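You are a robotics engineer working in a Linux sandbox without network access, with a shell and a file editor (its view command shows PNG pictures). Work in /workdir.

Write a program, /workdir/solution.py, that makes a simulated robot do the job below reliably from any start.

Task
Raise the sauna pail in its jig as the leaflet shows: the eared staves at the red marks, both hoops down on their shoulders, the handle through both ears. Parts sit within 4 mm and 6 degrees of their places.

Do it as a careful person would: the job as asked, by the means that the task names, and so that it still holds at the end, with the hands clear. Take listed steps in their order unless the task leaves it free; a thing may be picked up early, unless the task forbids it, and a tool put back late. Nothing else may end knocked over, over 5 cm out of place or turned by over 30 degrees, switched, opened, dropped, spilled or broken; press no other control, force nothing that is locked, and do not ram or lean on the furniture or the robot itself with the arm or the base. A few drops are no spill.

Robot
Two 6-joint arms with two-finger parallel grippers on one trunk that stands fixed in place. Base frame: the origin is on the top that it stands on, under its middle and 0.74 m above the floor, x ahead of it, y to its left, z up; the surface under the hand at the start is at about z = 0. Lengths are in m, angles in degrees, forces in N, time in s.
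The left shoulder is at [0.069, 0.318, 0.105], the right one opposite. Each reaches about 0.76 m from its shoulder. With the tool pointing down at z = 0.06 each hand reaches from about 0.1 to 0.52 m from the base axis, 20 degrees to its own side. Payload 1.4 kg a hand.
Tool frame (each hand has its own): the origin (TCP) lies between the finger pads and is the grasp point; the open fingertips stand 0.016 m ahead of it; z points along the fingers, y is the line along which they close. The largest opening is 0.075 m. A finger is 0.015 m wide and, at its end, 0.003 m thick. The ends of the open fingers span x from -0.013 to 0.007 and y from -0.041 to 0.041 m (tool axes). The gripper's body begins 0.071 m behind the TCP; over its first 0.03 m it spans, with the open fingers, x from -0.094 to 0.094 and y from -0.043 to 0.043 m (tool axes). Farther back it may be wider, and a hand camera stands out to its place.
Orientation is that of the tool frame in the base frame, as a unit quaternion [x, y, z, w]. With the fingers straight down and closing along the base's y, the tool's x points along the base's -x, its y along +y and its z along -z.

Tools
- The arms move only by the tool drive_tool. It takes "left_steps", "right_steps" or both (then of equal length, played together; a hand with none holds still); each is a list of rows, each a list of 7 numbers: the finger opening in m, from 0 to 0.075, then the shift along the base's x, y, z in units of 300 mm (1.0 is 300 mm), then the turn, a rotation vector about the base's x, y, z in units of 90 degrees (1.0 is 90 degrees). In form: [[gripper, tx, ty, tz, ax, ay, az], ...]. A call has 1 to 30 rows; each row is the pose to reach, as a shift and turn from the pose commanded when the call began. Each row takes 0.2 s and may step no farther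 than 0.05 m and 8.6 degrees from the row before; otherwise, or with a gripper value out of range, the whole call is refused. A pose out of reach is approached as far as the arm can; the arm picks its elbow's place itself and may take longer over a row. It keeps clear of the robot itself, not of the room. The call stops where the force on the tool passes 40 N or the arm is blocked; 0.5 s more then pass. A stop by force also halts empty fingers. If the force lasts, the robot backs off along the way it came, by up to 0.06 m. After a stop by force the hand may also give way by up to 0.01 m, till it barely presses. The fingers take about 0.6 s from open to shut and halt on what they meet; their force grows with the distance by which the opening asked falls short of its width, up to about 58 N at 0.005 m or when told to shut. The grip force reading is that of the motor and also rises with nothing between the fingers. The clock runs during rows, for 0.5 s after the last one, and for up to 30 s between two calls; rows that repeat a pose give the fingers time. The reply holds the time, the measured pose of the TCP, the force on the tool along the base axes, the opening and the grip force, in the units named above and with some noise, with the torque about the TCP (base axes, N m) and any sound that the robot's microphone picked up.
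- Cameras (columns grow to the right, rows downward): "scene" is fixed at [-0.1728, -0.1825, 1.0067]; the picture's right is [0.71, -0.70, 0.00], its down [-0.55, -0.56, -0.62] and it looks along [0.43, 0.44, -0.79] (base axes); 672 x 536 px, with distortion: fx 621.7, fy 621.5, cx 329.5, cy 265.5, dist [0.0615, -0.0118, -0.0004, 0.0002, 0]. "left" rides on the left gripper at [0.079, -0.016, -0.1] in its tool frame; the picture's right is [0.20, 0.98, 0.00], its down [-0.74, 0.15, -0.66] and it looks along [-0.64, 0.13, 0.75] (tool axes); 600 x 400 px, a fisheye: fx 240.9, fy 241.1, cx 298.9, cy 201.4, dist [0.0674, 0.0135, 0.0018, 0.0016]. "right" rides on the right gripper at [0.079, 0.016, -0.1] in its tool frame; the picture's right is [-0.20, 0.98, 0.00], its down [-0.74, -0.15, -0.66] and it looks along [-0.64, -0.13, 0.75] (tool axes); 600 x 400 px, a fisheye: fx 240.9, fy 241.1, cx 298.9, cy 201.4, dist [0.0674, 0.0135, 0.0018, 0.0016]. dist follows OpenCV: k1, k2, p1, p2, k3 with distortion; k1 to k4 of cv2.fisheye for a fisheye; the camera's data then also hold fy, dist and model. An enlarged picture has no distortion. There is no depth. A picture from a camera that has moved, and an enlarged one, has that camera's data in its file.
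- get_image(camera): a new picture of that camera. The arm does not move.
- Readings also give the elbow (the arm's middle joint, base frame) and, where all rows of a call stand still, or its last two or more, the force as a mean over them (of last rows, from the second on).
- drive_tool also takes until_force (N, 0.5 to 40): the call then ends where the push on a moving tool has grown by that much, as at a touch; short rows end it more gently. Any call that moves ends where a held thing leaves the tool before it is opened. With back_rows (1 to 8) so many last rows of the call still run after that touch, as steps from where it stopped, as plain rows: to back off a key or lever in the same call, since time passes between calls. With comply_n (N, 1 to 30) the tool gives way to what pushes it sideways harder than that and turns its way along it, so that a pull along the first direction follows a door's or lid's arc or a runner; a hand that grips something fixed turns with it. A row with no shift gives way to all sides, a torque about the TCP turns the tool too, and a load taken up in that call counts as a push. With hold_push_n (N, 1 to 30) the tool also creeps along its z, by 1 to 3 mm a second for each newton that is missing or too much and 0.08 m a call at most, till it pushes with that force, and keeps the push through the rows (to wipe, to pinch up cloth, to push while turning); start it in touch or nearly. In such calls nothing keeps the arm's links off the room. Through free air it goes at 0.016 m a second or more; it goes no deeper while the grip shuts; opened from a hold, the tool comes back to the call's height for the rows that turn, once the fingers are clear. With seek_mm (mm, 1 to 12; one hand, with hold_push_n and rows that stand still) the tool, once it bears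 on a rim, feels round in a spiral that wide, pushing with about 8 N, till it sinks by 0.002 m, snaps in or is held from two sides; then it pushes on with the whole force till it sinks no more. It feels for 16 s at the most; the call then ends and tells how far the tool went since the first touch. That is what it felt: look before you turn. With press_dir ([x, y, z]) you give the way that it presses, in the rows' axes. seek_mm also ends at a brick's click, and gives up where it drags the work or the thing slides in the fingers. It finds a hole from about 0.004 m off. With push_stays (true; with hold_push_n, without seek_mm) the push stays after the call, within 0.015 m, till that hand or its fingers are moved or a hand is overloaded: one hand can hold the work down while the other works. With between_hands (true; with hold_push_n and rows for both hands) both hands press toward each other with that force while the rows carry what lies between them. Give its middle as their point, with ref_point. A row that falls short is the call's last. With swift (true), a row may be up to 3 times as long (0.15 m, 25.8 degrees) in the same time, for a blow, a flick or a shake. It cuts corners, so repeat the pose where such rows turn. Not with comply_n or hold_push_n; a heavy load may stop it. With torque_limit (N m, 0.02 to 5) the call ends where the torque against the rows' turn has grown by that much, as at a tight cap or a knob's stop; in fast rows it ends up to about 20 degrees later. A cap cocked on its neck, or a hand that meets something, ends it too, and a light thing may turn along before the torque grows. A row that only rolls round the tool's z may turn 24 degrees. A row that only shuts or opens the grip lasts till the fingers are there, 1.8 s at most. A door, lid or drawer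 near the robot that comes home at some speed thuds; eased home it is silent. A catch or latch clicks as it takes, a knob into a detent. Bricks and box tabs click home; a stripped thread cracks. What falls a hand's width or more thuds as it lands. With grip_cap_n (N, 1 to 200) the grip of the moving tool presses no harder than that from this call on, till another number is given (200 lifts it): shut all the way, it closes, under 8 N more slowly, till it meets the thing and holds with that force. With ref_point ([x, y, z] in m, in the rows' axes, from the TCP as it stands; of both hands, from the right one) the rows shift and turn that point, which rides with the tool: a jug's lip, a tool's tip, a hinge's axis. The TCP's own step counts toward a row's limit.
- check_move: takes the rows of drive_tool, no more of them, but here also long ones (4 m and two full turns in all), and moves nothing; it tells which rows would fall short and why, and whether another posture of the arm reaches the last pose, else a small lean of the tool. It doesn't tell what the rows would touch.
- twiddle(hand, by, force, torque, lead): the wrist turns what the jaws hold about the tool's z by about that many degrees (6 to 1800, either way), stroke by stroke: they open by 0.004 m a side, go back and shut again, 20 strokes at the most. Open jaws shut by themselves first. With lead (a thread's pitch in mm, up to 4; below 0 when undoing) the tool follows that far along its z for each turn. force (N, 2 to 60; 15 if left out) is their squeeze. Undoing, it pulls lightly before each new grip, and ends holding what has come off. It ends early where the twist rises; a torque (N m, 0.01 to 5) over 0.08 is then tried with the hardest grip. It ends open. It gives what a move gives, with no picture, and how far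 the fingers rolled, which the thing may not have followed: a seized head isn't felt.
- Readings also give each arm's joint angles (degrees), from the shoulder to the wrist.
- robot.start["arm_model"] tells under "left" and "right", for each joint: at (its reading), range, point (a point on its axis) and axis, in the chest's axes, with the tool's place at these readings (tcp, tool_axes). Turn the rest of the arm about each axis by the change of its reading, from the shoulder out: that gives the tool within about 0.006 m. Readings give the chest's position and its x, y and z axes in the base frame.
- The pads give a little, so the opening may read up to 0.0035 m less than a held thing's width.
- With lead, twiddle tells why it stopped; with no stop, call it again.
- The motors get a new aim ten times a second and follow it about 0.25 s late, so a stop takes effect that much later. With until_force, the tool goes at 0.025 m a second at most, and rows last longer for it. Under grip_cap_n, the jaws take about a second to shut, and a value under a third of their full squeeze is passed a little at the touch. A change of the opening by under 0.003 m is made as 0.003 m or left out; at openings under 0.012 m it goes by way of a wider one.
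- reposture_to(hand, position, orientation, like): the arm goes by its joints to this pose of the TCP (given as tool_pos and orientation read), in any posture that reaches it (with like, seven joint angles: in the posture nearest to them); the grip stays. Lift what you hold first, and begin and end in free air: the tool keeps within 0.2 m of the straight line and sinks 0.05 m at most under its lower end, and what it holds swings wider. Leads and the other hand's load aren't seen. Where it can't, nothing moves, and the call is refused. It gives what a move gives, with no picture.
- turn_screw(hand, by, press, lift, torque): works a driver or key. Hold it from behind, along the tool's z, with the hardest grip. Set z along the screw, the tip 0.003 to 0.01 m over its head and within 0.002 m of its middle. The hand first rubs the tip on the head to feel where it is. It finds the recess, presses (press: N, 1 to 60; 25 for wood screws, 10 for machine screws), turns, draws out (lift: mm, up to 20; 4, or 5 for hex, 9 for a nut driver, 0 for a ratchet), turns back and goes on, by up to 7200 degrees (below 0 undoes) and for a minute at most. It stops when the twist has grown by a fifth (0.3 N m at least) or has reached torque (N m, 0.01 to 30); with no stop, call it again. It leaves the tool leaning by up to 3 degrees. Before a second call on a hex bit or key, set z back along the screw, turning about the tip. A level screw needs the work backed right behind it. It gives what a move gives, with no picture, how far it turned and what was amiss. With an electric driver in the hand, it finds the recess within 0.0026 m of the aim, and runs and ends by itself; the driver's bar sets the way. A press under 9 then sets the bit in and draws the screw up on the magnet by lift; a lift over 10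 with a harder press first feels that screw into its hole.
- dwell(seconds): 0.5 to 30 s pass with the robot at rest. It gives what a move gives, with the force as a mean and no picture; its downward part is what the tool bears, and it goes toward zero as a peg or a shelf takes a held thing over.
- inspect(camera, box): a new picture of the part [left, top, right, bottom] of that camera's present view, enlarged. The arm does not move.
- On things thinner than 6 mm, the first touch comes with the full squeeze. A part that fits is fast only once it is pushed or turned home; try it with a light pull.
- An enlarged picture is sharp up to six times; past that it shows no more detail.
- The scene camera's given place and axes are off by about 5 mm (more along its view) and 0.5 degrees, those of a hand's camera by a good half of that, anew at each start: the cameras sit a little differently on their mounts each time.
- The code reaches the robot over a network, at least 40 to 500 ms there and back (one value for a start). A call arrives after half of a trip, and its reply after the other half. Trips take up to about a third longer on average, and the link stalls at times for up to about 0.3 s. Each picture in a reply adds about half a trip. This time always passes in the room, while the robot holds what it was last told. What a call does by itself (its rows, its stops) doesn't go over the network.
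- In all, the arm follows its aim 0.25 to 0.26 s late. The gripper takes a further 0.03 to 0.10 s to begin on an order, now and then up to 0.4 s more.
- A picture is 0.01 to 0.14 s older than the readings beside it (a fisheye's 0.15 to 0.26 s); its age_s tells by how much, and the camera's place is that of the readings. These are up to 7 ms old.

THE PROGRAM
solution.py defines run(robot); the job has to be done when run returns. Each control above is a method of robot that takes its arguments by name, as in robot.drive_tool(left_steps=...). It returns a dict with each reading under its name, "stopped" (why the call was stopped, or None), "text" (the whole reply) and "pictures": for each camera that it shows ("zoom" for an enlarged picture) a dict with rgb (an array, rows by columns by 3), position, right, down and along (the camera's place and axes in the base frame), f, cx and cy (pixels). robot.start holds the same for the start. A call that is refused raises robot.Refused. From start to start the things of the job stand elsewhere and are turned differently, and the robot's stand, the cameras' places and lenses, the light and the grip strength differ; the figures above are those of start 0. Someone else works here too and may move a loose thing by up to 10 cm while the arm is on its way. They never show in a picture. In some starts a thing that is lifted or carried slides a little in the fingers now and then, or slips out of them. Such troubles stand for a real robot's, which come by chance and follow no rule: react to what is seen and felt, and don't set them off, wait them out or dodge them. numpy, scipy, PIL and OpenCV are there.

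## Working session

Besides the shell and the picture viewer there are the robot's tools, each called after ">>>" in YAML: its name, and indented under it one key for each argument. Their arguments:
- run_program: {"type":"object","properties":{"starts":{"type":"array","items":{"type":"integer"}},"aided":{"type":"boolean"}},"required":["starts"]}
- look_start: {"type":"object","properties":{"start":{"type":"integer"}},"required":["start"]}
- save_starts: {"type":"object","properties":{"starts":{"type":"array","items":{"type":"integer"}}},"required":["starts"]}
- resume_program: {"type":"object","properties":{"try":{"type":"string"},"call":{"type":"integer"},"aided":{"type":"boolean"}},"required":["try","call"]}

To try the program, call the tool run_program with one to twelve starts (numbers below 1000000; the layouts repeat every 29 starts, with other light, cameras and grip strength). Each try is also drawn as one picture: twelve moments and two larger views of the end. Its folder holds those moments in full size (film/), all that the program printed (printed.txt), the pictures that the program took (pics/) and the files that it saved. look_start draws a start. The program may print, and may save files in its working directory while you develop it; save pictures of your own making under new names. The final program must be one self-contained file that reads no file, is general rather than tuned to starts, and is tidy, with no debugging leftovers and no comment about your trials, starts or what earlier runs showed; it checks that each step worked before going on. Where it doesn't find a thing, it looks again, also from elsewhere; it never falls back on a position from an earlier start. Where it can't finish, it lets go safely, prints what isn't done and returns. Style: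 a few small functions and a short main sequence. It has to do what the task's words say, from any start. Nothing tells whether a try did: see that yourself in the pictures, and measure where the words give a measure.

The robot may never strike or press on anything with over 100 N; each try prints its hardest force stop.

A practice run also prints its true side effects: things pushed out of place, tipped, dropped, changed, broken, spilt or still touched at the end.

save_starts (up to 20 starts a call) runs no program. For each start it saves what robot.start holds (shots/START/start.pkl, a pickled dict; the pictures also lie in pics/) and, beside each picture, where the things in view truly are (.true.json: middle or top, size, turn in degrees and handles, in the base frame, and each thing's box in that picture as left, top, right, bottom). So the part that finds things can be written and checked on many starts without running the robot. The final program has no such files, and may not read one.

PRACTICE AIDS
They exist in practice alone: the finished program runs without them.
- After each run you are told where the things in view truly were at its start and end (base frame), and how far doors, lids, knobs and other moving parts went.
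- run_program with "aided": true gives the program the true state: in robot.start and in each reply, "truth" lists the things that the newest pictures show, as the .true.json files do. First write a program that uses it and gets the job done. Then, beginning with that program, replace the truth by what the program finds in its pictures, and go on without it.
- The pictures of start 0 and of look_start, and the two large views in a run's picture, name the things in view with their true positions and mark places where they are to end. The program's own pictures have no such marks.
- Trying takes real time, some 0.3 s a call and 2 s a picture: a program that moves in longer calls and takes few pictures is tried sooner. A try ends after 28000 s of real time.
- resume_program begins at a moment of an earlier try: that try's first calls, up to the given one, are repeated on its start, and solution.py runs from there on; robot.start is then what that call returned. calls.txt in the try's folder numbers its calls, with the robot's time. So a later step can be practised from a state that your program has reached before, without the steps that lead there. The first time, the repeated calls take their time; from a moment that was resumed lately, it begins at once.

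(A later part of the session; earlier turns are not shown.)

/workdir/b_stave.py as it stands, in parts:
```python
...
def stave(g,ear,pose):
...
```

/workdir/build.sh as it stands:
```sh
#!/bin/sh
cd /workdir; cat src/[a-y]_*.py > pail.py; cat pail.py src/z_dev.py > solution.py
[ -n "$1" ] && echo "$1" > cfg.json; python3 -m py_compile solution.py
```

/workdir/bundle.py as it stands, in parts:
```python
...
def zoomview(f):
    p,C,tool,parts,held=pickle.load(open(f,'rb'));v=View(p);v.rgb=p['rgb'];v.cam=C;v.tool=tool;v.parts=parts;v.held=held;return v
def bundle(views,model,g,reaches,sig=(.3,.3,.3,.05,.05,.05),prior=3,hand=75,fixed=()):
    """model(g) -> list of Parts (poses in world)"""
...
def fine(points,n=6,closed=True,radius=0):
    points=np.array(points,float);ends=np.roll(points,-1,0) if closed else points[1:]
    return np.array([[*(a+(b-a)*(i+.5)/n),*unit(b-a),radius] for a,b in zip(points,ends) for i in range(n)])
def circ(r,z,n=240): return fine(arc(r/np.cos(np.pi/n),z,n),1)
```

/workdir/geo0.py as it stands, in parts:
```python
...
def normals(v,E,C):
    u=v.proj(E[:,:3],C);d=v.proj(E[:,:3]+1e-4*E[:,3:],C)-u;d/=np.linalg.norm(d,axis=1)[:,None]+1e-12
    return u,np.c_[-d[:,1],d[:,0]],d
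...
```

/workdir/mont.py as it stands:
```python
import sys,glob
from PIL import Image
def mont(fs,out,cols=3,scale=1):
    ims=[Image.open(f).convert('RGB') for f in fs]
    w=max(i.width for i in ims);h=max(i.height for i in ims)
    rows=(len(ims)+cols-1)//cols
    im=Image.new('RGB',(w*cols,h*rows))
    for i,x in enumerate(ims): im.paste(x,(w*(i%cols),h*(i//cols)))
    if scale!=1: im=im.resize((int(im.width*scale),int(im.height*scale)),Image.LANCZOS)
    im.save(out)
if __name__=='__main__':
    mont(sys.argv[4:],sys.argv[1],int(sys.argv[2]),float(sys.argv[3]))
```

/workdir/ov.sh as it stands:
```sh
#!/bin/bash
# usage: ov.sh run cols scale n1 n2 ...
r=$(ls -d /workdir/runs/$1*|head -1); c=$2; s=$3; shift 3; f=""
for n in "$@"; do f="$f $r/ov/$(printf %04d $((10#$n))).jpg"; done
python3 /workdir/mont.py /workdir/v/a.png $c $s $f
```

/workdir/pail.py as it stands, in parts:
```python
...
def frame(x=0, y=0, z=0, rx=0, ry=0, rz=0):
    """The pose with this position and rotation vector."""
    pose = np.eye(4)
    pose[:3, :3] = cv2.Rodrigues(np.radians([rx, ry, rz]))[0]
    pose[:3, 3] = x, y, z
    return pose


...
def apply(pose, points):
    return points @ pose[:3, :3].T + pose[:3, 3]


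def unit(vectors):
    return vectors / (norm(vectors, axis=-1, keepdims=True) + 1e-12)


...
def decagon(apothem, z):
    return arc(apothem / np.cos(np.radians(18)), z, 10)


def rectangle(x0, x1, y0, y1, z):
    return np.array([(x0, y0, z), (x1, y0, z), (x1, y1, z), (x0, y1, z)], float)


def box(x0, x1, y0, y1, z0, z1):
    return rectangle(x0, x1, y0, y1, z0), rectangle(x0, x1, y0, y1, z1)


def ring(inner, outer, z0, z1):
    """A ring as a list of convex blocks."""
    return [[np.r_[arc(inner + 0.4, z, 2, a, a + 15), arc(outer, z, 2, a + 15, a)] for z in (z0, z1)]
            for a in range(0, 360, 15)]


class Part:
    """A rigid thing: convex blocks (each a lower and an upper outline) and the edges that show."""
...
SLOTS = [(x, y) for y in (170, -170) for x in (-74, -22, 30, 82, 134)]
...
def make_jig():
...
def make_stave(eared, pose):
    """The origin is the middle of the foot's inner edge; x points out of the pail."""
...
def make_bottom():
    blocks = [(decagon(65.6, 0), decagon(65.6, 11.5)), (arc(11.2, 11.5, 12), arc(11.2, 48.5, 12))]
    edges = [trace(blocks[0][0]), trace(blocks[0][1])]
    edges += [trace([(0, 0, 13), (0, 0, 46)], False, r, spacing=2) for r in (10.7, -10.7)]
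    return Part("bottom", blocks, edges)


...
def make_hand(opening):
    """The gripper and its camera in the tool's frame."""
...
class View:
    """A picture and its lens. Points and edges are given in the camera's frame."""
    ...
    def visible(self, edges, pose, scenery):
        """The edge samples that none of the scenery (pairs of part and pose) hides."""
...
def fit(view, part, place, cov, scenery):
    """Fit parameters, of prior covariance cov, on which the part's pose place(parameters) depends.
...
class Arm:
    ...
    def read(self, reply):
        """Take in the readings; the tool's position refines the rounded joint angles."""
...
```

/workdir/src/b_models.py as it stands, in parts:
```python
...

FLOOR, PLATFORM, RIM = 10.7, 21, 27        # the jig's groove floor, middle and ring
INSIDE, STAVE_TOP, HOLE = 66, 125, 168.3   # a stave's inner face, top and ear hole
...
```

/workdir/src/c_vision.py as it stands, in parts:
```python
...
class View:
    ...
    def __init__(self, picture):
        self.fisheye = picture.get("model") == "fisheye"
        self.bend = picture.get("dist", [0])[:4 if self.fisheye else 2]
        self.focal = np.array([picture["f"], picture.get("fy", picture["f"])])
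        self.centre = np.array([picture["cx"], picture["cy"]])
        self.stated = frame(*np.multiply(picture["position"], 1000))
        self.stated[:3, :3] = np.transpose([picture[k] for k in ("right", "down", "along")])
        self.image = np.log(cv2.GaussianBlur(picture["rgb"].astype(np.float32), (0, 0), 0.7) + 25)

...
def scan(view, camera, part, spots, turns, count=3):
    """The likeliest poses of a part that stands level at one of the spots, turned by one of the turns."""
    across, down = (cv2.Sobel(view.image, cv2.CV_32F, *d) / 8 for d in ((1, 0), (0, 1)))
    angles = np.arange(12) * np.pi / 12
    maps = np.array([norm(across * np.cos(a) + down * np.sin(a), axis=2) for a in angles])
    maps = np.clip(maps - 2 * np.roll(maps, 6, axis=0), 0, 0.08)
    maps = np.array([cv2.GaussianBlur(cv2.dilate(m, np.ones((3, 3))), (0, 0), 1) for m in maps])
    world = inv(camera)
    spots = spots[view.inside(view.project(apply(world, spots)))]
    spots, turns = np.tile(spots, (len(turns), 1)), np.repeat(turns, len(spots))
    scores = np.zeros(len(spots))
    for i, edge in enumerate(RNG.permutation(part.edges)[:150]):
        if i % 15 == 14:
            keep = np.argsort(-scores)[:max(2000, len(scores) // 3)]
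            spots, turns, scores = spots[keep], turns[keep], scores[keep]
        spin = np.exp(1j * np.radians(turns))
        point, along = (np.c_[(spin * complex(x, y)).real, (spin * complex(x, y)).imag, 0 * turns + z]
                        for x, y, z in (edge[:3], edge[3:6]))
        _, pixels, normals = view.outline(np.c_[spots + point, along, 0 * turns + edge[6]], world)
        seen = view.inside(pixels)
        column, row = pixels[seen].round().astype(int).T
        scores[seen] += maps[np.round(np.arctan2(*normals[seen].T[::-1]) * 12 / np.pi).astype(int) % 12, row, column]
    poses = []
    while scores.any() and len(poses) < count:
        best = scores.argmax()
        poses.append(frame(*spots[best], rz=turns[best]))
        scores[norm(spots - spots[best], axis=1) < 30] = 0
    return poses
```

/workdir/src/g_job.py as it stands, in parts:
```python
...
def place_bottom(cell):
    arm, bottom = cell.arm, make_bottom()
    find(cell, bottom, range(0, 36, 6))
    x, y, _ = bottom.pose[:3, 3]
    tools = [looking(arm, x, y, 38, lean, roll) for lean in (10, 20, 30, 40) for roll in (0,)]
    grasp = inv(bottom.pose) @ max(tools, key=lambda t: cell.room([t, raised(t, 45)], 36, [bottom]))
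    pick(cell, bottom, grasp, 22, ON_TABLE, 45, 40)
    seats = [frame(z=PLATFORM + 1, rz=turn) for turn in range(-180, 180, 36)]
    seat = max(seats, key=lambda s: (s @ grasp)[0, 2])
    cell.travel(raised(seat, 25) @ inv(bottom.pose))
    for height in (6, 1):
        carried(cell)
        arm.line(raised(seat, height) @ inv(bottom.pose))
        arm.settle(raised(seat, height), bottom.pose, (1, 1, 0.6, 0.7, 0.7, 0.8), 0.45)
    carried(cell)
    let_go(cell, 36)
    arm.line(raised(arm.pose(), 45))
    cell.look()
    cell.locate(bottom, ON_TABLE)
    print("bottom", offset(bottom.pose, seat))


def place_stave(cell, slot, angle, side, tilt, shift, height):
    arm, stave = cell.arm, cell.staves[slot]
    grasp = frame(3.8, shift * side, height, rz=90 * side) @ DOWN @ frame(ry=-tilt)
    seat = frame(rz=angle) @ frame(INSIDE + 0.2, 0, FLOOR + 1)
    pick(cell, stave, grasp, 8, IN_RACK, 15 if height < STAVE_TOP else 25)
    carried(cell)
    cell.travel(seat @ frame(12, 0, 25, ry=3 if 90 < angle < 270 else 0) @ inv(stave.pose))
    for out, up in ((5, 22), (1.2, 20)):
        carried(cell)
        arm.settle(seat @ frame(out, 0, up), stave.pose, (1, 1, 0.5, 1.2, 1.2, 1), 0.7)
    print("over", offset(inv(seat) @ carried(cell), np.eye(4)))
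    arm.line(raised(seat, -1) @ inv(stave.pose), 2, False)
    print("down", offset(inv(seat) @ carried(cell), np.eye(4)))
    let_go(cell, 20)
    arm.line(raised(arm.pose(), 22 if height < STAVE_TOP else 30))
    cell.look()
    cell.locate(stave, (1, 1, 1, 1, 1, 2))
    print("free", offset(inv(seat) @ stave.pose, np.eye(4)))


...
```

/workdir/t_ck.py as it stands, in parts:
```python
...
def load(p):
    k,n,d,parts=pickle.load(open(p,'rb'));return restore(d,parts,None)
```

```bash
cd /workdir; cat runs/016_start10/printed.txt | head -110
```

```text
== 2 the stave at 90 degrees: call 54, 0s
   route 54 rows 1.0s
   [58] jig 0.90 n149 [-0.47  0.85  0.37  0.38  0.04  0.08]
   [58] eared stave 0.75 n169 [-0.3   1.2  -0.14 -0.03 -0.09  0.01]
   settle 0.95 in 4
   [65] jig 0.89 n181 [-0.22  0.47 -0.63 -0.01  0.11  0.06]
   [65] eared stave 0.74 n193 [ 0.01 -0.   -0.01  0.01 -0.06 -0.08]
width 6.2
   [67] jig 0.88 n182 [-0.08 -0.18  0.12  0.04 -0.02  0.01]
   [67] eared stave 0.73 n155 [ 0.3   0.13 -0.22 -0.07  0.06  0.64]
   [69] jig 0.92 n140 [ 0.43  0.02  0.32  0.06 -0.15  0.02]
   [69] eared stave 0.79 n166 [ 0.28  1.67 -0.08  0.31  0.03  0.71]
   [69] eared stave 0.79 n168 [ 0.48  0.16 -0.2  -0.06 -0.02  0.61]
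   route 45 rows 0.6s
   [72] jig 0.86 n367 [-0.07 -0.22  0.22  0.01 -0.11 -0.11]
   [72] eared stave 0.82 n166 [0.23 3.15 0.26 0.62 0.   0.7 ]
   [72] eared stave 0.78 n167 [ 0.57  0.2  -0.19 -0.06 -0.07  0.56]
   settle 0.25 in 3
   [76] jig 0.87 n394 [-0.26  0.06 -0.14 -0.01  0.04  0.04]
   [76] eared stave 0.81 n166 [ 0.23  3.22  0.31  0.64 -0.01  0.67]
   [76] eared stave 0.79 n165 [ 0.6   0.19 -0.18 -0.05 -0.1   0.46]
   settle 0.29 in 3
   [80] jig 0.87 n410 [-0.04  0.12 -0.06  0.02 -0.    0.02]
   [80] eared stave 0.82 n166 [ 0.33  2.77  0.06  0.56 -0.05  0.63]
   [80] eared stave 0.81 n165 [ 0.6   0.21 -0.23 -0.07 -0.11  0.44]
over [ 1.44 -0.07 20.01 -0.03 -0.16  0.2 ]
   [82] jig 0.87 n461 [-0.18  0.07 -0.01  0.04  0.01  0.03]
   [82] eared stave 0.75 n158 [ 0.33  2.88  0.49  0.37 -0.06  0.84]
   [82] eared stave 0.72 n160 [ 0.74  0.16 -0.17 -0.07 -0.15  0.68]
down [ 0.29  1.81  0.43  0.01 -0.19  0.43]
   [85] jig 0.88 n403 [-0.2  -0.19 -0.22 -0.08  0.08 -0.02]
   [85] eared stave 0.69 n173 [ 0.1  -0.14 -0.36 -0.07  0.07 -0.23]
free [ 0.4   1.68  0.07 -0.06 -0.12  0.2 ]
== 3 the stave at 270 degrees: call 85, 87s
   route 40 rows 0.7s
   [89] jig 1.00 n19 [-0.3  -0.25  0.15 -0.02  0.01 -0.02]
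   [89] eared stave 0.69 n140 [-0.14 -0.51 -0.1   0.01  0.06 -0.13]
   settle 0.74 in 1
   [93] jig 0.90 n51 [-0.27 -0.3  -0.57  0.    0.13 -0.02]
   [93] eared stave 0.71 n169 [-0.03 -0.32  0.03 -0.01 -0.    0.09]
width 6.2
   [95] jig 0.96 n48 [ 0.44 -0.39  0.2  -0.06 -0.14 -0.04]
   [95] eared stave 0.77 n128 [ 0.39 -0.09 -0.18  0.04  0.18  0.38]
   [97] jig 1.00 n17 [ 0.01 -0.05  0.02  0.   -0.01 -0.01]
   [97] eared stave 0.80 n127 [ 0.91 -1.41 -0.77 -0.84 -0.09  0.42]
   [97] eared stave 0.75 n128 [ 0.77 -0.08 -0.16  0.04  0.04  0.26]
   route 47 rows 1.2s
   [100] jig 0.87 n303 [ 0.22  0.08 -0.06 -0.03 -0.14  0.06]
   [100] eared stave 0.69 n126 [ 1.46 -1.34 -0.12 -0.37 -0.18  0.11]
   [100] eared stave 0.66 n128 [ 1.34 -0.1  -0.13  0.04 -0.15  0.14]
   settle 0.44 in 6
   [107] jig 0.86 n307 [ 0.01 -0.09 -0.16 -0.03 -0.01 -0.  ]
   [107] eared stave 0.67 n127 [ 1.62 -1.06 -0.38 -0.42 -0.28 -0.04]
   [107] eared stave 0.64 n128 [ 1.47 -0.1  -0.16  0.04 -0.22  0.06]
   settle 0.54 in 4
   [112] jig 0.86 n305 [ 0.01 -0.1  -0.11 -0.02 -0.   -0.09]
   [112] eared stave 0.68 n128 [ 1.63 -0.96 -0.66 -0.9  -0.36 -0.06]
   [112] eared stave 0.65 n128 [ 1.42 -0.01  0.   -0.01 -0.21  0.08]
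over [ 1.86  0.12 20.15 -0.28  0.1   0.13]
   [114] jig 0.90 n343 [ 0.14  0.23  0.15  0.04 -0.11  0.09]
   [114] eared stave 0.61 n126 [ 1.57 -1.7   1.05 -1.03 -0.38  0.33]
   [114] eared stave 0.62 n128 [ 1.36 -0.05 -0.13  0.03 -0.2   0.15]
down [-0.39 -0.76 -0.47 -0.13 -0.26  0.12]
   [117] jig 0.88 n291 [-0.28 -0.   -0.26  0.01  0.09 -0.04]
   [117] eared stave 0.62 n131 [-0.77  0.41 -0.8  -0.28  0.49  0.28]
free [-1.16 -0.35 -1.28 -0.4   0.22  0.4 ]
== 4 the stave at 126 degrees: call 117, 197s
   route 32 rows 0.7s
   [121] jig 0.80 n108 [-0.03  0.22 -0.21 -0.01  0.02  0.03]
   [121] plain stave 0.78 n158 [-0.71  2.33 -0.48 -0.03 -0.08  0.65]
   settle 0.64 in 1
   [125] jig 0.90 n126 [-0.36  0.06  0.24  0.05  0.03  0.05]
   [125] plain stave 0.74 n155 [ 0.4   0.32 -0.06  0.01  0.02  0.01]
width 6.8
   [127] jig 0.89 n126 [-0.13 -0.06  0.06 -0.02  0.   -0.  ]
   [127] plain stave 0.76 n134 [-0.31  0.   -0.02  0.01  0.04 -0.28]
   [129] jig 0.82 n96 [-0.14 -0.15  0.14 -0.02 -0.01 -0.04]
   [129] plain stave 0.74 n171 [-0.45 -2.98 -0.69 -0.01  0.22 -0.71]
   [129] plain stave 0.78 n173 [-0.83  0.11 -0.05  0.02  0.31 -0.3 ]
   route 18 rows 0.5s
   [131] jig 0.79 n300 [ 0.25  0.32  0.43 -0.01 -0.11  0.13]
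   [131] plain stave 0.69 n171 [-0.97 -2.44 -0.09 -0.28  0.43 -0.7 ]
   [131] plain stave 0.69 n173 [-1.24  0.06  0.02  0.01  0.49 -0.39]
   settle 0.54 in 1
   [133] jig 0.84 n321 [ 0.24 -0.3  -0.06 -0.12 -0.02 -0.22]
   [133] plain stave 0.74 n152 [-1.33 -2.3   0.39 -1.57  0.28 -1.39]
   [133] plain stave 0.74 n172 [-1.37 -0.1   0.08  0.02  0.47 -0.69]
   settle 0.66 in 3
   [137] jig 0.83 n320 [ 0.04  0.19 -0.05  0.03  0.04  0.07]
   [137] plain stave 0.76 n140 [-1.6  -2.05  0.29 -0.44  0.4  -2.03]
   [137] plain stave 0.73 n142 [-1.62 -0.15  0.2   0.04  0.46 -1.31]
over [ 1.79  0.07 20.28  0.32  0.16 -0.5 ]
   [139] jig 0.87 n344 [ 0.11  0.06  0.19 -0.01 -0.06  0.02]
   [139] plain stave 0.61 n156 [-1.34 -1.62  0.12  0.21  0.35 -1.67]
   [139] plain stave 0.63 n162 [-1.23 -0.13  0.18  0.04  0.3  -0.84]
down [-0.08  0.13  0.64 -0.39 -0.02  0.45]
   [142] jig 0.82 n333 [-0.07  0.23 -0.26  0.04  0.11  0.01]
   [142] plain stave 0.71 n163 [-0.14  0.35 -0.33  0.54 -0.15 -0.03]
free [-0.22  0.47  0.31  0.15 -0.17  0.42]
== 5 the stave at 234 degrees: call 142, 274s
   route 44 rows 0.9s
   [146] jig 0.83 n95 [-0.83 -0.22 -0.2   0.18  0.24 -0.05]
   [146] plain stave 0.63 n154 [ 0.26 -1.33 -0.42  0.03 -0.01  0.19]
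   settle 0.57 in 1
   [150] jig 0.83 n113 [ 0.16 -0.25  0.15 -0.05  0.02 -0.01]
   [150] plain stave 0.63 n153 [ 0.04  0.07 -0.15 -0.01  0.01 -0.07]
width 6.8
   [152] jig 0.80 n112 [-0.06 -0.14  0.24 -0.03  0.01 -0.03]
   [152] plain stave 0.74 n135 [-0.19  0.02  0.04 -0.02  0.58  0.56]
   [154] jig 0.88 n80 [ 0.24  0.11  0.01  0.   -0.07  0.03]
```

View /workdir/runs/016_start10/film.png

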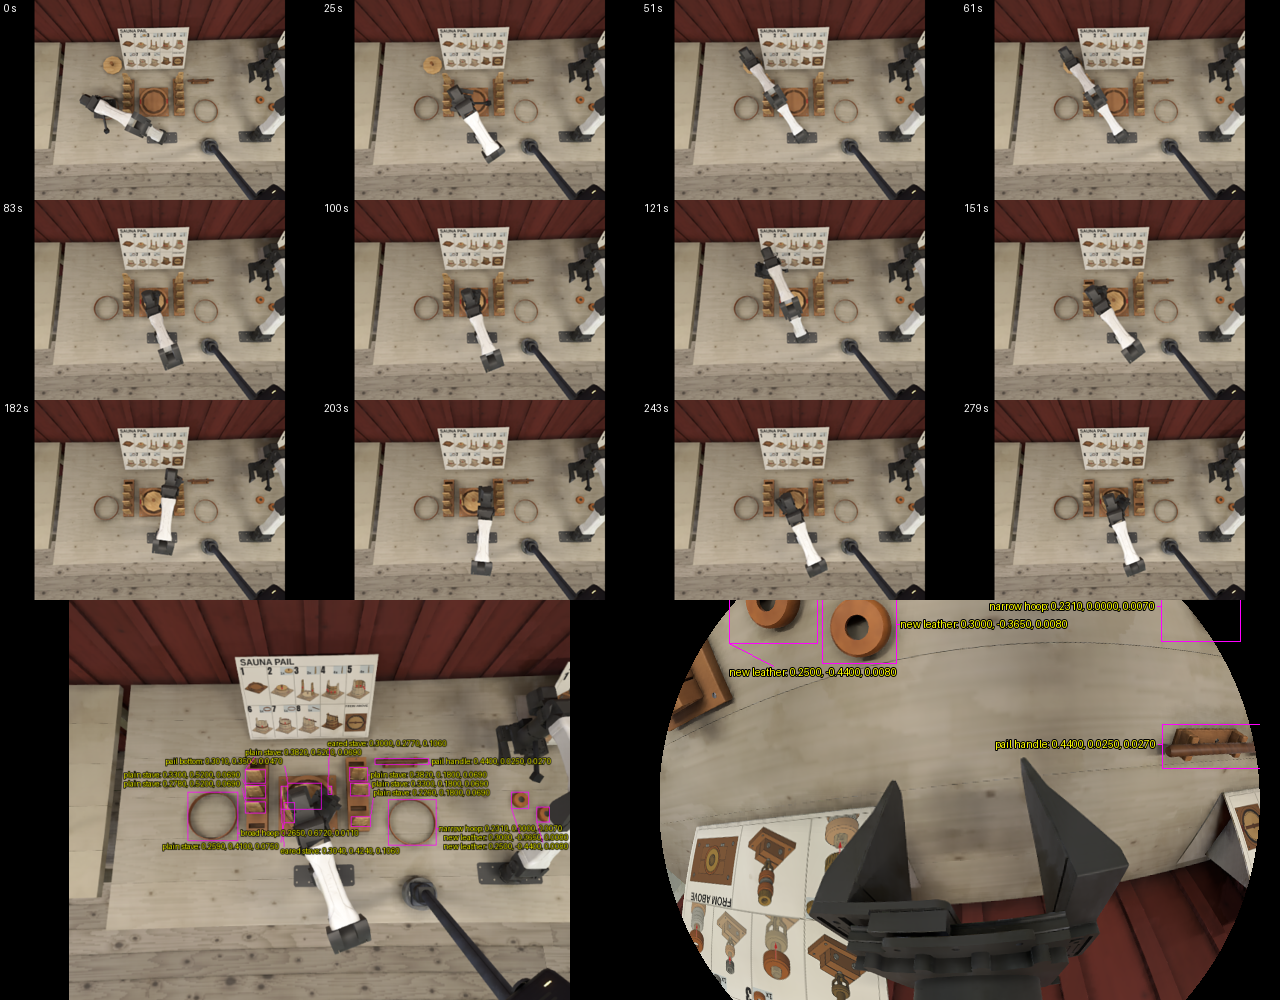

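```bash
cd /workdir; ./ov.sh 016 2 0.8 121 127 129 137
```

```text
(no output)
```

View /workdir/v/a.png

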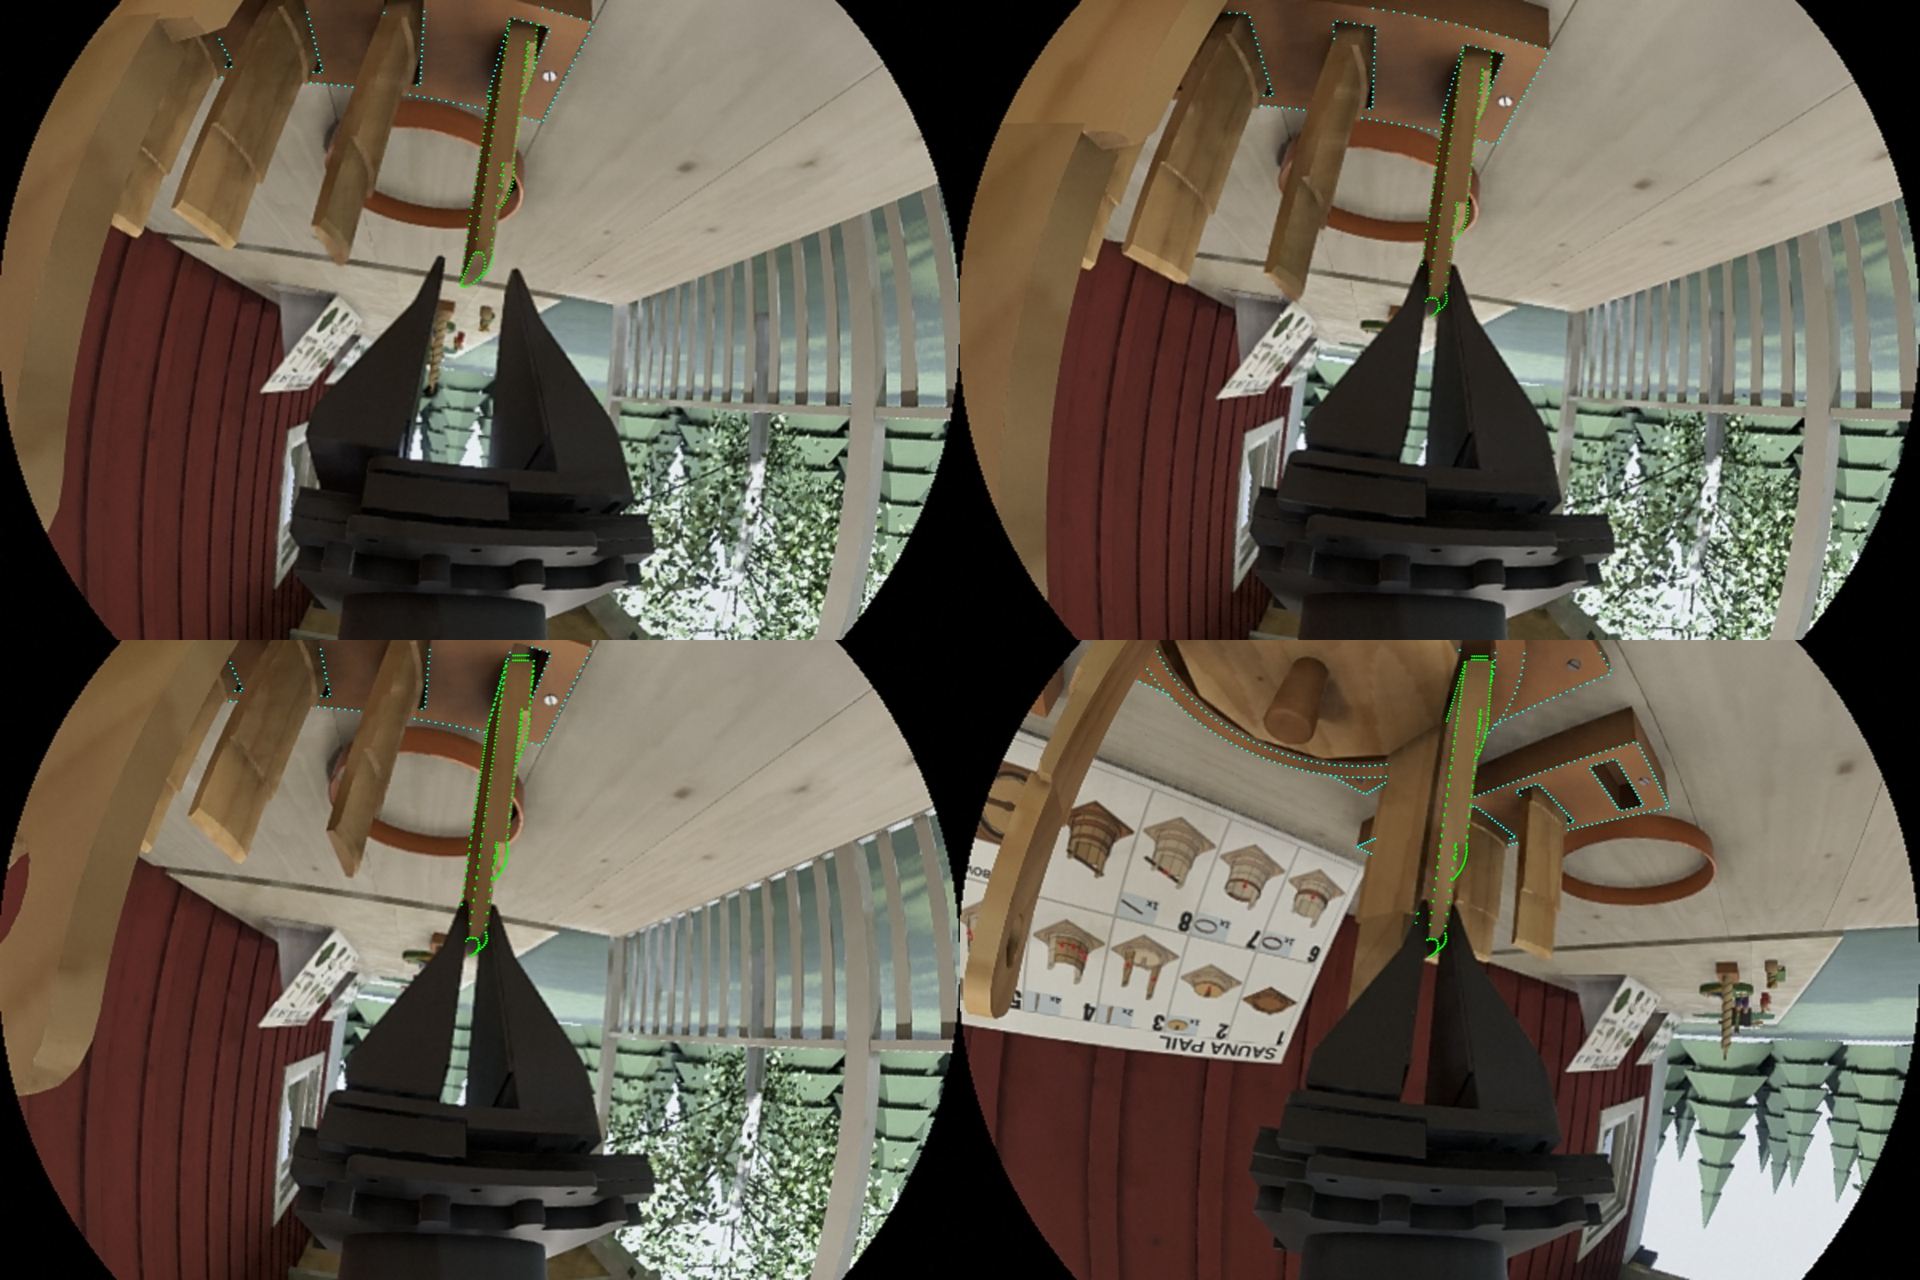

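```bash
cd /workdir; python3 - <<'EOF'
import json,glob,numpy as np,collections
c=collections.Counter()
for f in glob.glob('shots/*/pics/*scene*.true.json'):
    for t in json.load(open(f))['things']:
        if 'stave' in t['name']: c[('y',t['centre'][1])]+=1;c[('yaw',t['yaw'])]+=1;c[('x',t['centre'][0])]+=1
print(sorted(c.items()))
import cv2
rows=[]
for n in (127,129,131,137):
    a=cv2.imread(f'runs/016_start10/fits/v{n:04d}.png');o=cv2.imread(f'runs/016_start10/ov/{n:04d}.jpg')
    col=[]
    for (x,y) in ((300,0),(272,160)):
        col+=[cv2.resize(a[y:y+50,x:x+50],None,fx=6,fy=6,interpolation=cv2.INTER_CUBIC),cv2.resize(o[2*y:2*y+100,2*x:2*x+100],None,fx=3,fy=3,interpolation=cv2.INTER_CUBIC)]
    rows.append(np.hstack(col))
cv2.imwrite('v/a.png',np.vstack(rows))
EOF
```

```text
[(('x', 0.226), 52), (('x', 0.278), 52), (('x', 0.33), 52), (('x', 0.382), 52), (('x', 0.434), 52), (('y', 0.18), 130), (('y', 0.519), 4), (('y', 0.52), 125), (('y', 0.521), 1), (('yaw', -90.0), 259), (('yaw', -88.0), 1)]
```

View /workdir/v/a.png

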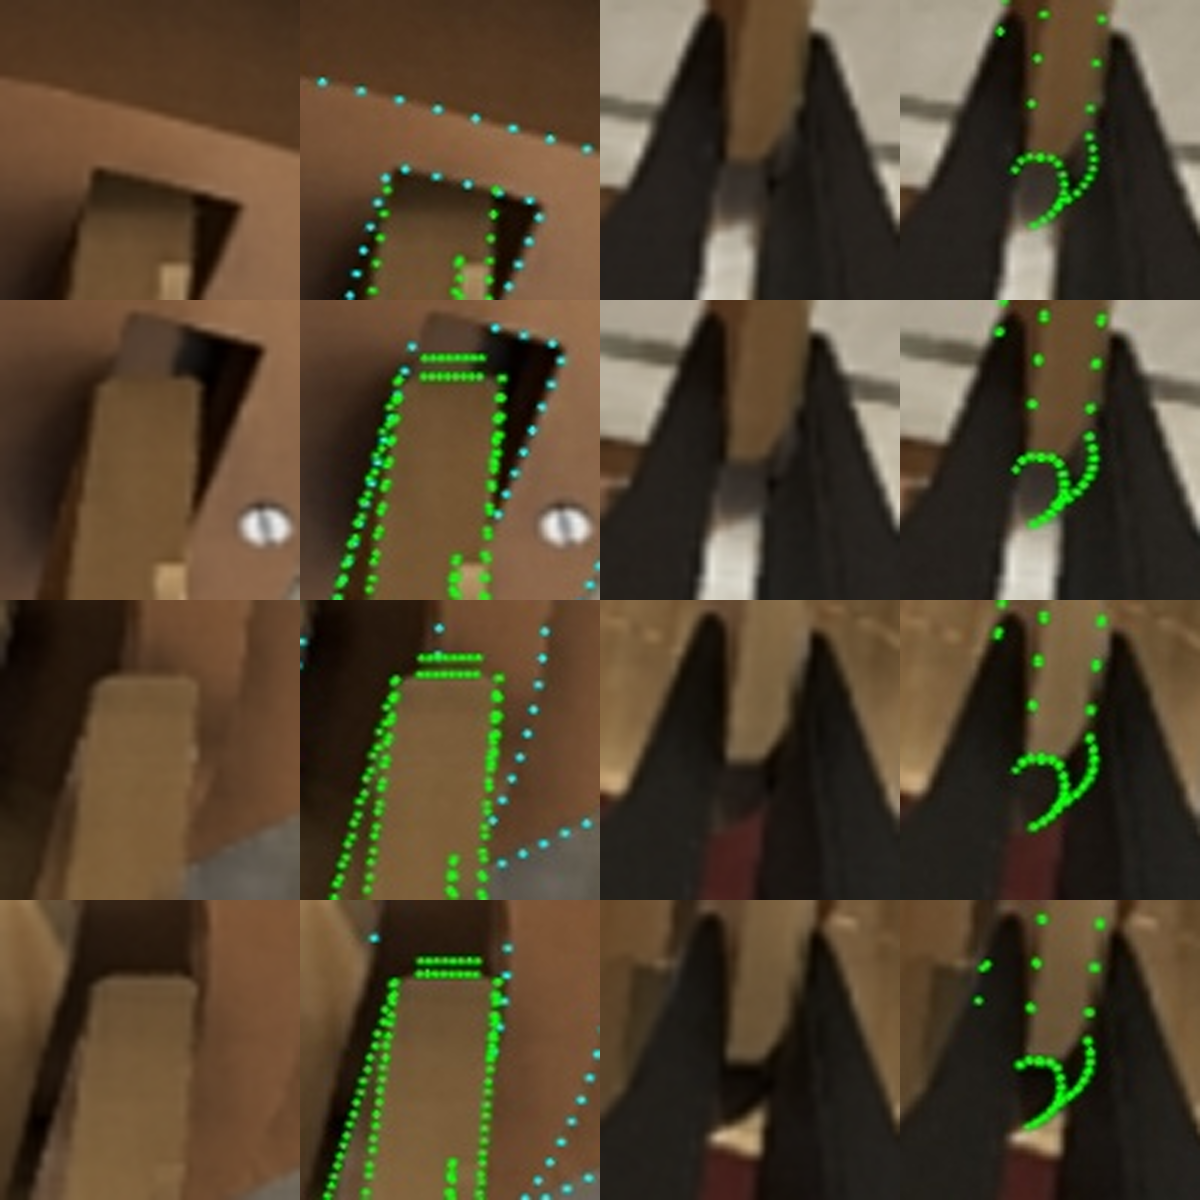

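```bash
cd /workdir; cat > t_gam.py <<'EOF'
import pail
from pail import *
import pickle,glob,sys
np.set_printoptions(precision=2,suppress=True,linewidth=200)
pic=pickle.load(open('shots/10/start.pkl','rb'))['pictures']['left']
def contrast(self, pixels, normals, reach):
    steps = np.arange(-reach - 1, reach + 1.1, 0.5)[:, None, None]
    beside = np.array([-1.5, 0, 1.5])[:, None] * (normals[:, ::-1] * (1, -1))[:, None, None]
    grid = pixels[:, None, None] + steps * normals[:, None, None] + beside
    grid = grid.reshape(len(pixels), -1, 2).astype(np.float32)
    colour = cv2.remap(self.lin, grid, None, cv2.INTER_LINEAR, borderMode=cv2.BORDER_REPLICATE)
    colour = colour.reshape(len(pixels), -1, 3, 3).mean(2)
    if G==0: return norm(colour[:, 2:] - colour[:, :-2], axis=2)
    return norm((colour[:, 2:] - colour[:, :-2])/colour.mean(1,keepdims=True)/G, axis=2)
View.contrast=contrast
jig=make_jig();hand=make_hand(24)
F=[pickle.load(open(f,'rb'))|{'run':f[:16]} for f in sorted(glob.glob('runs/01[56]_start10/fits/*.pkl'))]
for G in (0,1,1.5,2.2):
  out=[];outb=[]
  for d in F:
    if d['name']!='jig' or d['n'] not in (5,7,10,36,54,58,65,89,93,121,125,146,150): continue
    rgb=cv2.imread(f"{d['run']}/fits/v{d['n']:04d}.png")[:,:,::-1]
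    v=View(pic|{'rgb':rgb});v.lin=v.image if G==0 else cv2.GaussianBlur((rgb.astype(np.float32)+25)**G,(0,0),.7)
    W=d['pose'];sc=[]
    for n,m in d['scenery']:
        if 'stave' in n: sc.append((make_stave('eared' in n,None),m))
        if n=='hand': sc.append((make_hand(round(d['width'])),m))
        if n=='bottom': sc.append((make_bottom(),m))
    ch,_,sh=fit(v,jig,lambda z:frame(*z)@W,np.diag(np.square([.5,.5,.5,.2,.2,.2])),lambda p:sc+[(jig,p)]);W2=frame(*ch)@W
    for p,m in sc:
        if 'stave' not in p.name: continue
        l=inv(W)@m
        if abs(l[1,3])<150: continue
        P=frame(min(SLOTS,key=lambda s:abs(s[0]+7.3-l[0,3]))[0]+7.3,170*np.sign(l[1,3]),6,rz=180)
        oth=[(a,b) for a,b in sc if a is not p]+[(jig,W2)]
        if len(v.visible(p.edges,W2@P,oth+[(p,W2@P)]))<100: continue
        c,_,s=fit(v,p,lambda z:W2@frame(*z[:3])@P,np.eye(3)*2,lambda q:oth+[(p,q)])
        los=unit(apply(P,np.array([5,0,80.]))-inv(W2)[:3,3])
        if s>.5: out.append([*c,c@los,s,sh,c[1]*np.sign(l[1,3])])
  out=np.array(out);print(G,len(out),out.mean(0),out.std(0))
EOF
python3 t_gam.py
```

```text
0 54 [-0.4  -0.12 -0.63 -0.37  0.76  0.86 -0.5 ] [0.57 0.7  0.45 0.8  0.08 0.04 0.5 ]
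1 54 [-0.3  -0.16 -0.62 -0.42  0.78  0.88 -0.54] [0.54 0.66 0.42 0.59 0.08 0.04 0.41]
1.5 54 [-0.27 -0.18 -0.61 -0.42  0.78  0.88 -0.54] [0.53 0.65 0.42 0.53 0.08 0.04 0.4 ]
2.2 54 [-0.23 -0.19 -0.59 -0.44  0.78  0.88 -0.56] [0.51 0.68 0.44 0.5  0.08 0.04 0.42]
```

```bash
cd /workdir; python3 - <<'EOF'
s=open('src/c_vision.py').read()
s=s.replace("self.image = np.log(cv2.GaussianBlur(picture[\"rgb\"].astype(np.float32), (0, 0), 0.7) + 25)","self.image = cv2.GaussianBlur(picture[\"rgb\"].astype(np.float32) + 25, (0, 0), 0.7)")
s=s.replace("return norm(colour[:, 2:] - colour[:, :-2], axis=2)","return norm((colour[:, 2:] - colour[:, :-2]) / colour.mean(1, keepdims=True), axis=2)")
s=s.replace("cv2.Sobel(view.image, cv2.CV_32F, *d)","cv2.Sobel(np.log(view.image), cv2.CV_32F, *d)")
open('src/c_vision.py','w').write(s)
s=open('src/b_models.py').read()
s=s.replace("FLOOR, PLATFORM, RIM = 10.7, 21, 27        #","FLOOR, PLATFORM, RIM = 12, 22, 28          #")
open('src/b_models.py','w').write(s)
s=open('src/g_job.py').read()
s=s.replace("frame(z=PLATFORM + 1, rz=turn)","frame(z=PLATFORM, rz=turn)").replace("frame(INSIDE + 0.2, 0, FLOOR + 1)","frame(INSIDE + 0.2, 0, FLOOR)")
open('src/g_job.py','w').write(s)
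EOF
./build.sh; ls runs/012_start10/zoom runs/013_start10/zoom; cat > b_all.py <<'EOF'
from bundle import *
import glob,sys
def V(n,r): return [zoomview(f) for f in sorted(glob.glob(f'runs/{r}_start10/zoom/{n}*.pkl'))]
exec(open('b_stave.py').read().split('def stave')[1].split('others=')[0].join(['def stave','']))
pic=pickle.load(open('shots/10/start.pkl','rb'))['pictures']['left']
F=[pickle.load(open(f,'rb'))|{'run':f[:16]} for f in sorted(glob.glob('runs/01[56]_start10/fits/*.pkl'))]
vs=[]
for d in F:
    if d['name']!='jig' or d['n'] not in (5,7,10,54,58,65): continue
    rgb=cv2.imread(f"{d['run']}/fits/v{d['n']:04d}.png")[:,:,::-1].copy()
    v=View(pic|{'rgb':rgb});v.rgb=rgb;v.cam=frame(z=1)@inv(d['pose']);v.tool=v.cam@dict(d['scenery'])['hand'];vs.append(v)
vs+=V('st','014')+V('jig','012')
def jig(g):
    B=[box(-g['pl'],g['pl'],-g['pl'],g['pl'],0,g['fz']),(decagon(g['ap'],0),decagon(g['ap'],g['pz'])),*ring(82.5,g['Ro'],0,g['rz'])]
    E=[fine(B[0][1],40),fine(B[1][1],10),circ(g['Ro'],g['rz'],120),circ(g['Ri'],g['rz'],120)]
    for y in(170,-170):
        B.append(box(g['rx0'],g['rx1'],y-g['rw'],y+g['rw'],0,g['kz']));E.append(fine(B[-1][1],40))
    E+=[fine(rectangle(x-g['sx'],x+g['sx'],y-g['sy'],y+g['sy'],g['kz']),6) for x,y in SLOTS]
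    return Part('jig',B,E)
import functools
@functools.cache
def J(k): return jig(dict(k))
@functools.cache
def S(k,ear): return stave(dict(k),ear,None)
import copy
def model(g):
    out=[J(tuple((k,g[k]) for k in gj))]
    for i,(x,y) in enumerate(SLOTS):
        p=copy.copy(S(tuple((k,g[k]) for k in gs),i in(4,9)));p.pose=frame(x+g['dx'],y,6.3,rz=180);out.append(p)
    return out
gj=dict(pl=100,fz=11.7,ap=65.6,pz=22,Ro=96,Ri=83.55,rz=28,rx0=-98,rx1=158,rw=35,kz=28,sx=8.5,sy=26.2)
gs=dict(hw=21.2,sa=18,R1=80.7,R2=77.7,R3=74.2,R4=72,H1=32.3,H2=92.3,H3=122.8,H=125.2,e0=0,e1=7,ew=16,et=190,eh=168.5,er=7.6)
print(len(vs))
g,X,ims=bundle(vs,model,gj|gs|{'dx':7.3},[1.5,1,.7,.5],fixed=['sa','e0'],sig=(1,1,1,.3,.3,.3));print(X.mean(0),X.std(0))
EOF
time python3 b_all.py
```

```text
runs/012_start10/zoom:
broad0.pkl
broad0.png
broad0a.pkl
broad0a.png
broad1.pkl
broad1.png
broad1a.pkl
broad1a.png
jig00.pkl
jig00.png
jig01.pkl
jig01.png
jig02.pkl
jig02.png
jig10.pkl
jig10.png
jig11.pkl
jig11.png
jig12.pkl
jig12.png
jig20.pkl
jig20.png
jig21.pkl
jig21.png
jig30.pkl
jig30.png
jig31.pkl
jig31.png

runs/013_start10/zoom:
bottom0.pkl
bottom0.png
bottom0a.pkl
bottom0a.png
broad0.pkl
broad0.png
broad0a.pkl
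broad0a.png
broad1.pkl
broad1.png
broad1a.pkl
broad1a.png
handle0.pkl
handle0.png
handle0a.pkl
handle0a.png
handle0b.pkl
handle0b.png
handle1.pkl
handle1.png
handle1a.pkl
handle1a.png
handle1b.pkl
handle1b.png
held0.pkl
held0.png
jig00.pkl
jig00.png
jig01.pkl
jig01.png
jig02.pkl
jig02.png
jig10.pkl
jig10.png
jig11.pkl
jig11.png
jig12.pkl
jig12.png
jig20.pkl
jig20.png
jig21.pkl
jig21.png
jig30.pkl
jig30.png
jig31.pkl
jig31.png
narrow0.pkl
narrow0.png
narrow0a.pkl
narrow0a.png
narrow1.pkl
narrow1.png
narrow1a.pkl
narrow1a.png
sfoot0.png
sfoot1.png
32
inl 0.69 pl=99.84(0.02) fz=11.56(0.19) ap=65.54(0.02) pz=22.22(0.19) Ro=95.96(0.02) Ri=83.51(0.02) rz=28.44(0.19) rx0=-98.03(0.02) rx1=158.03(0.04) rw=34.93(0.01) kz=28.24(0.19) sx=8.26(0.02) sy=26.30(0.02) hw=21.20(0.01) R1=80.83(0.02) R2=77.72(0.01) R3=74.24(0.01) R4=71.98(0.01) H1=31.92(0.19) H2=92.04(0.18) H3=122.69(0.18) H=125.28(0.18) e1=7.13(0.02) ew=16.00(0.01) et=191.68(0.18) eh=168.73(0.18) er=7.67(0.01) dx=7.43(0.02)
[-0.2   0.17  0.31  0.09 -0.02  0.  ] [0.85 0.41 0.51 0.13 0.15 0.16]
real	0m9.647s
user	0m11.131s
sys	0m0.732s
```

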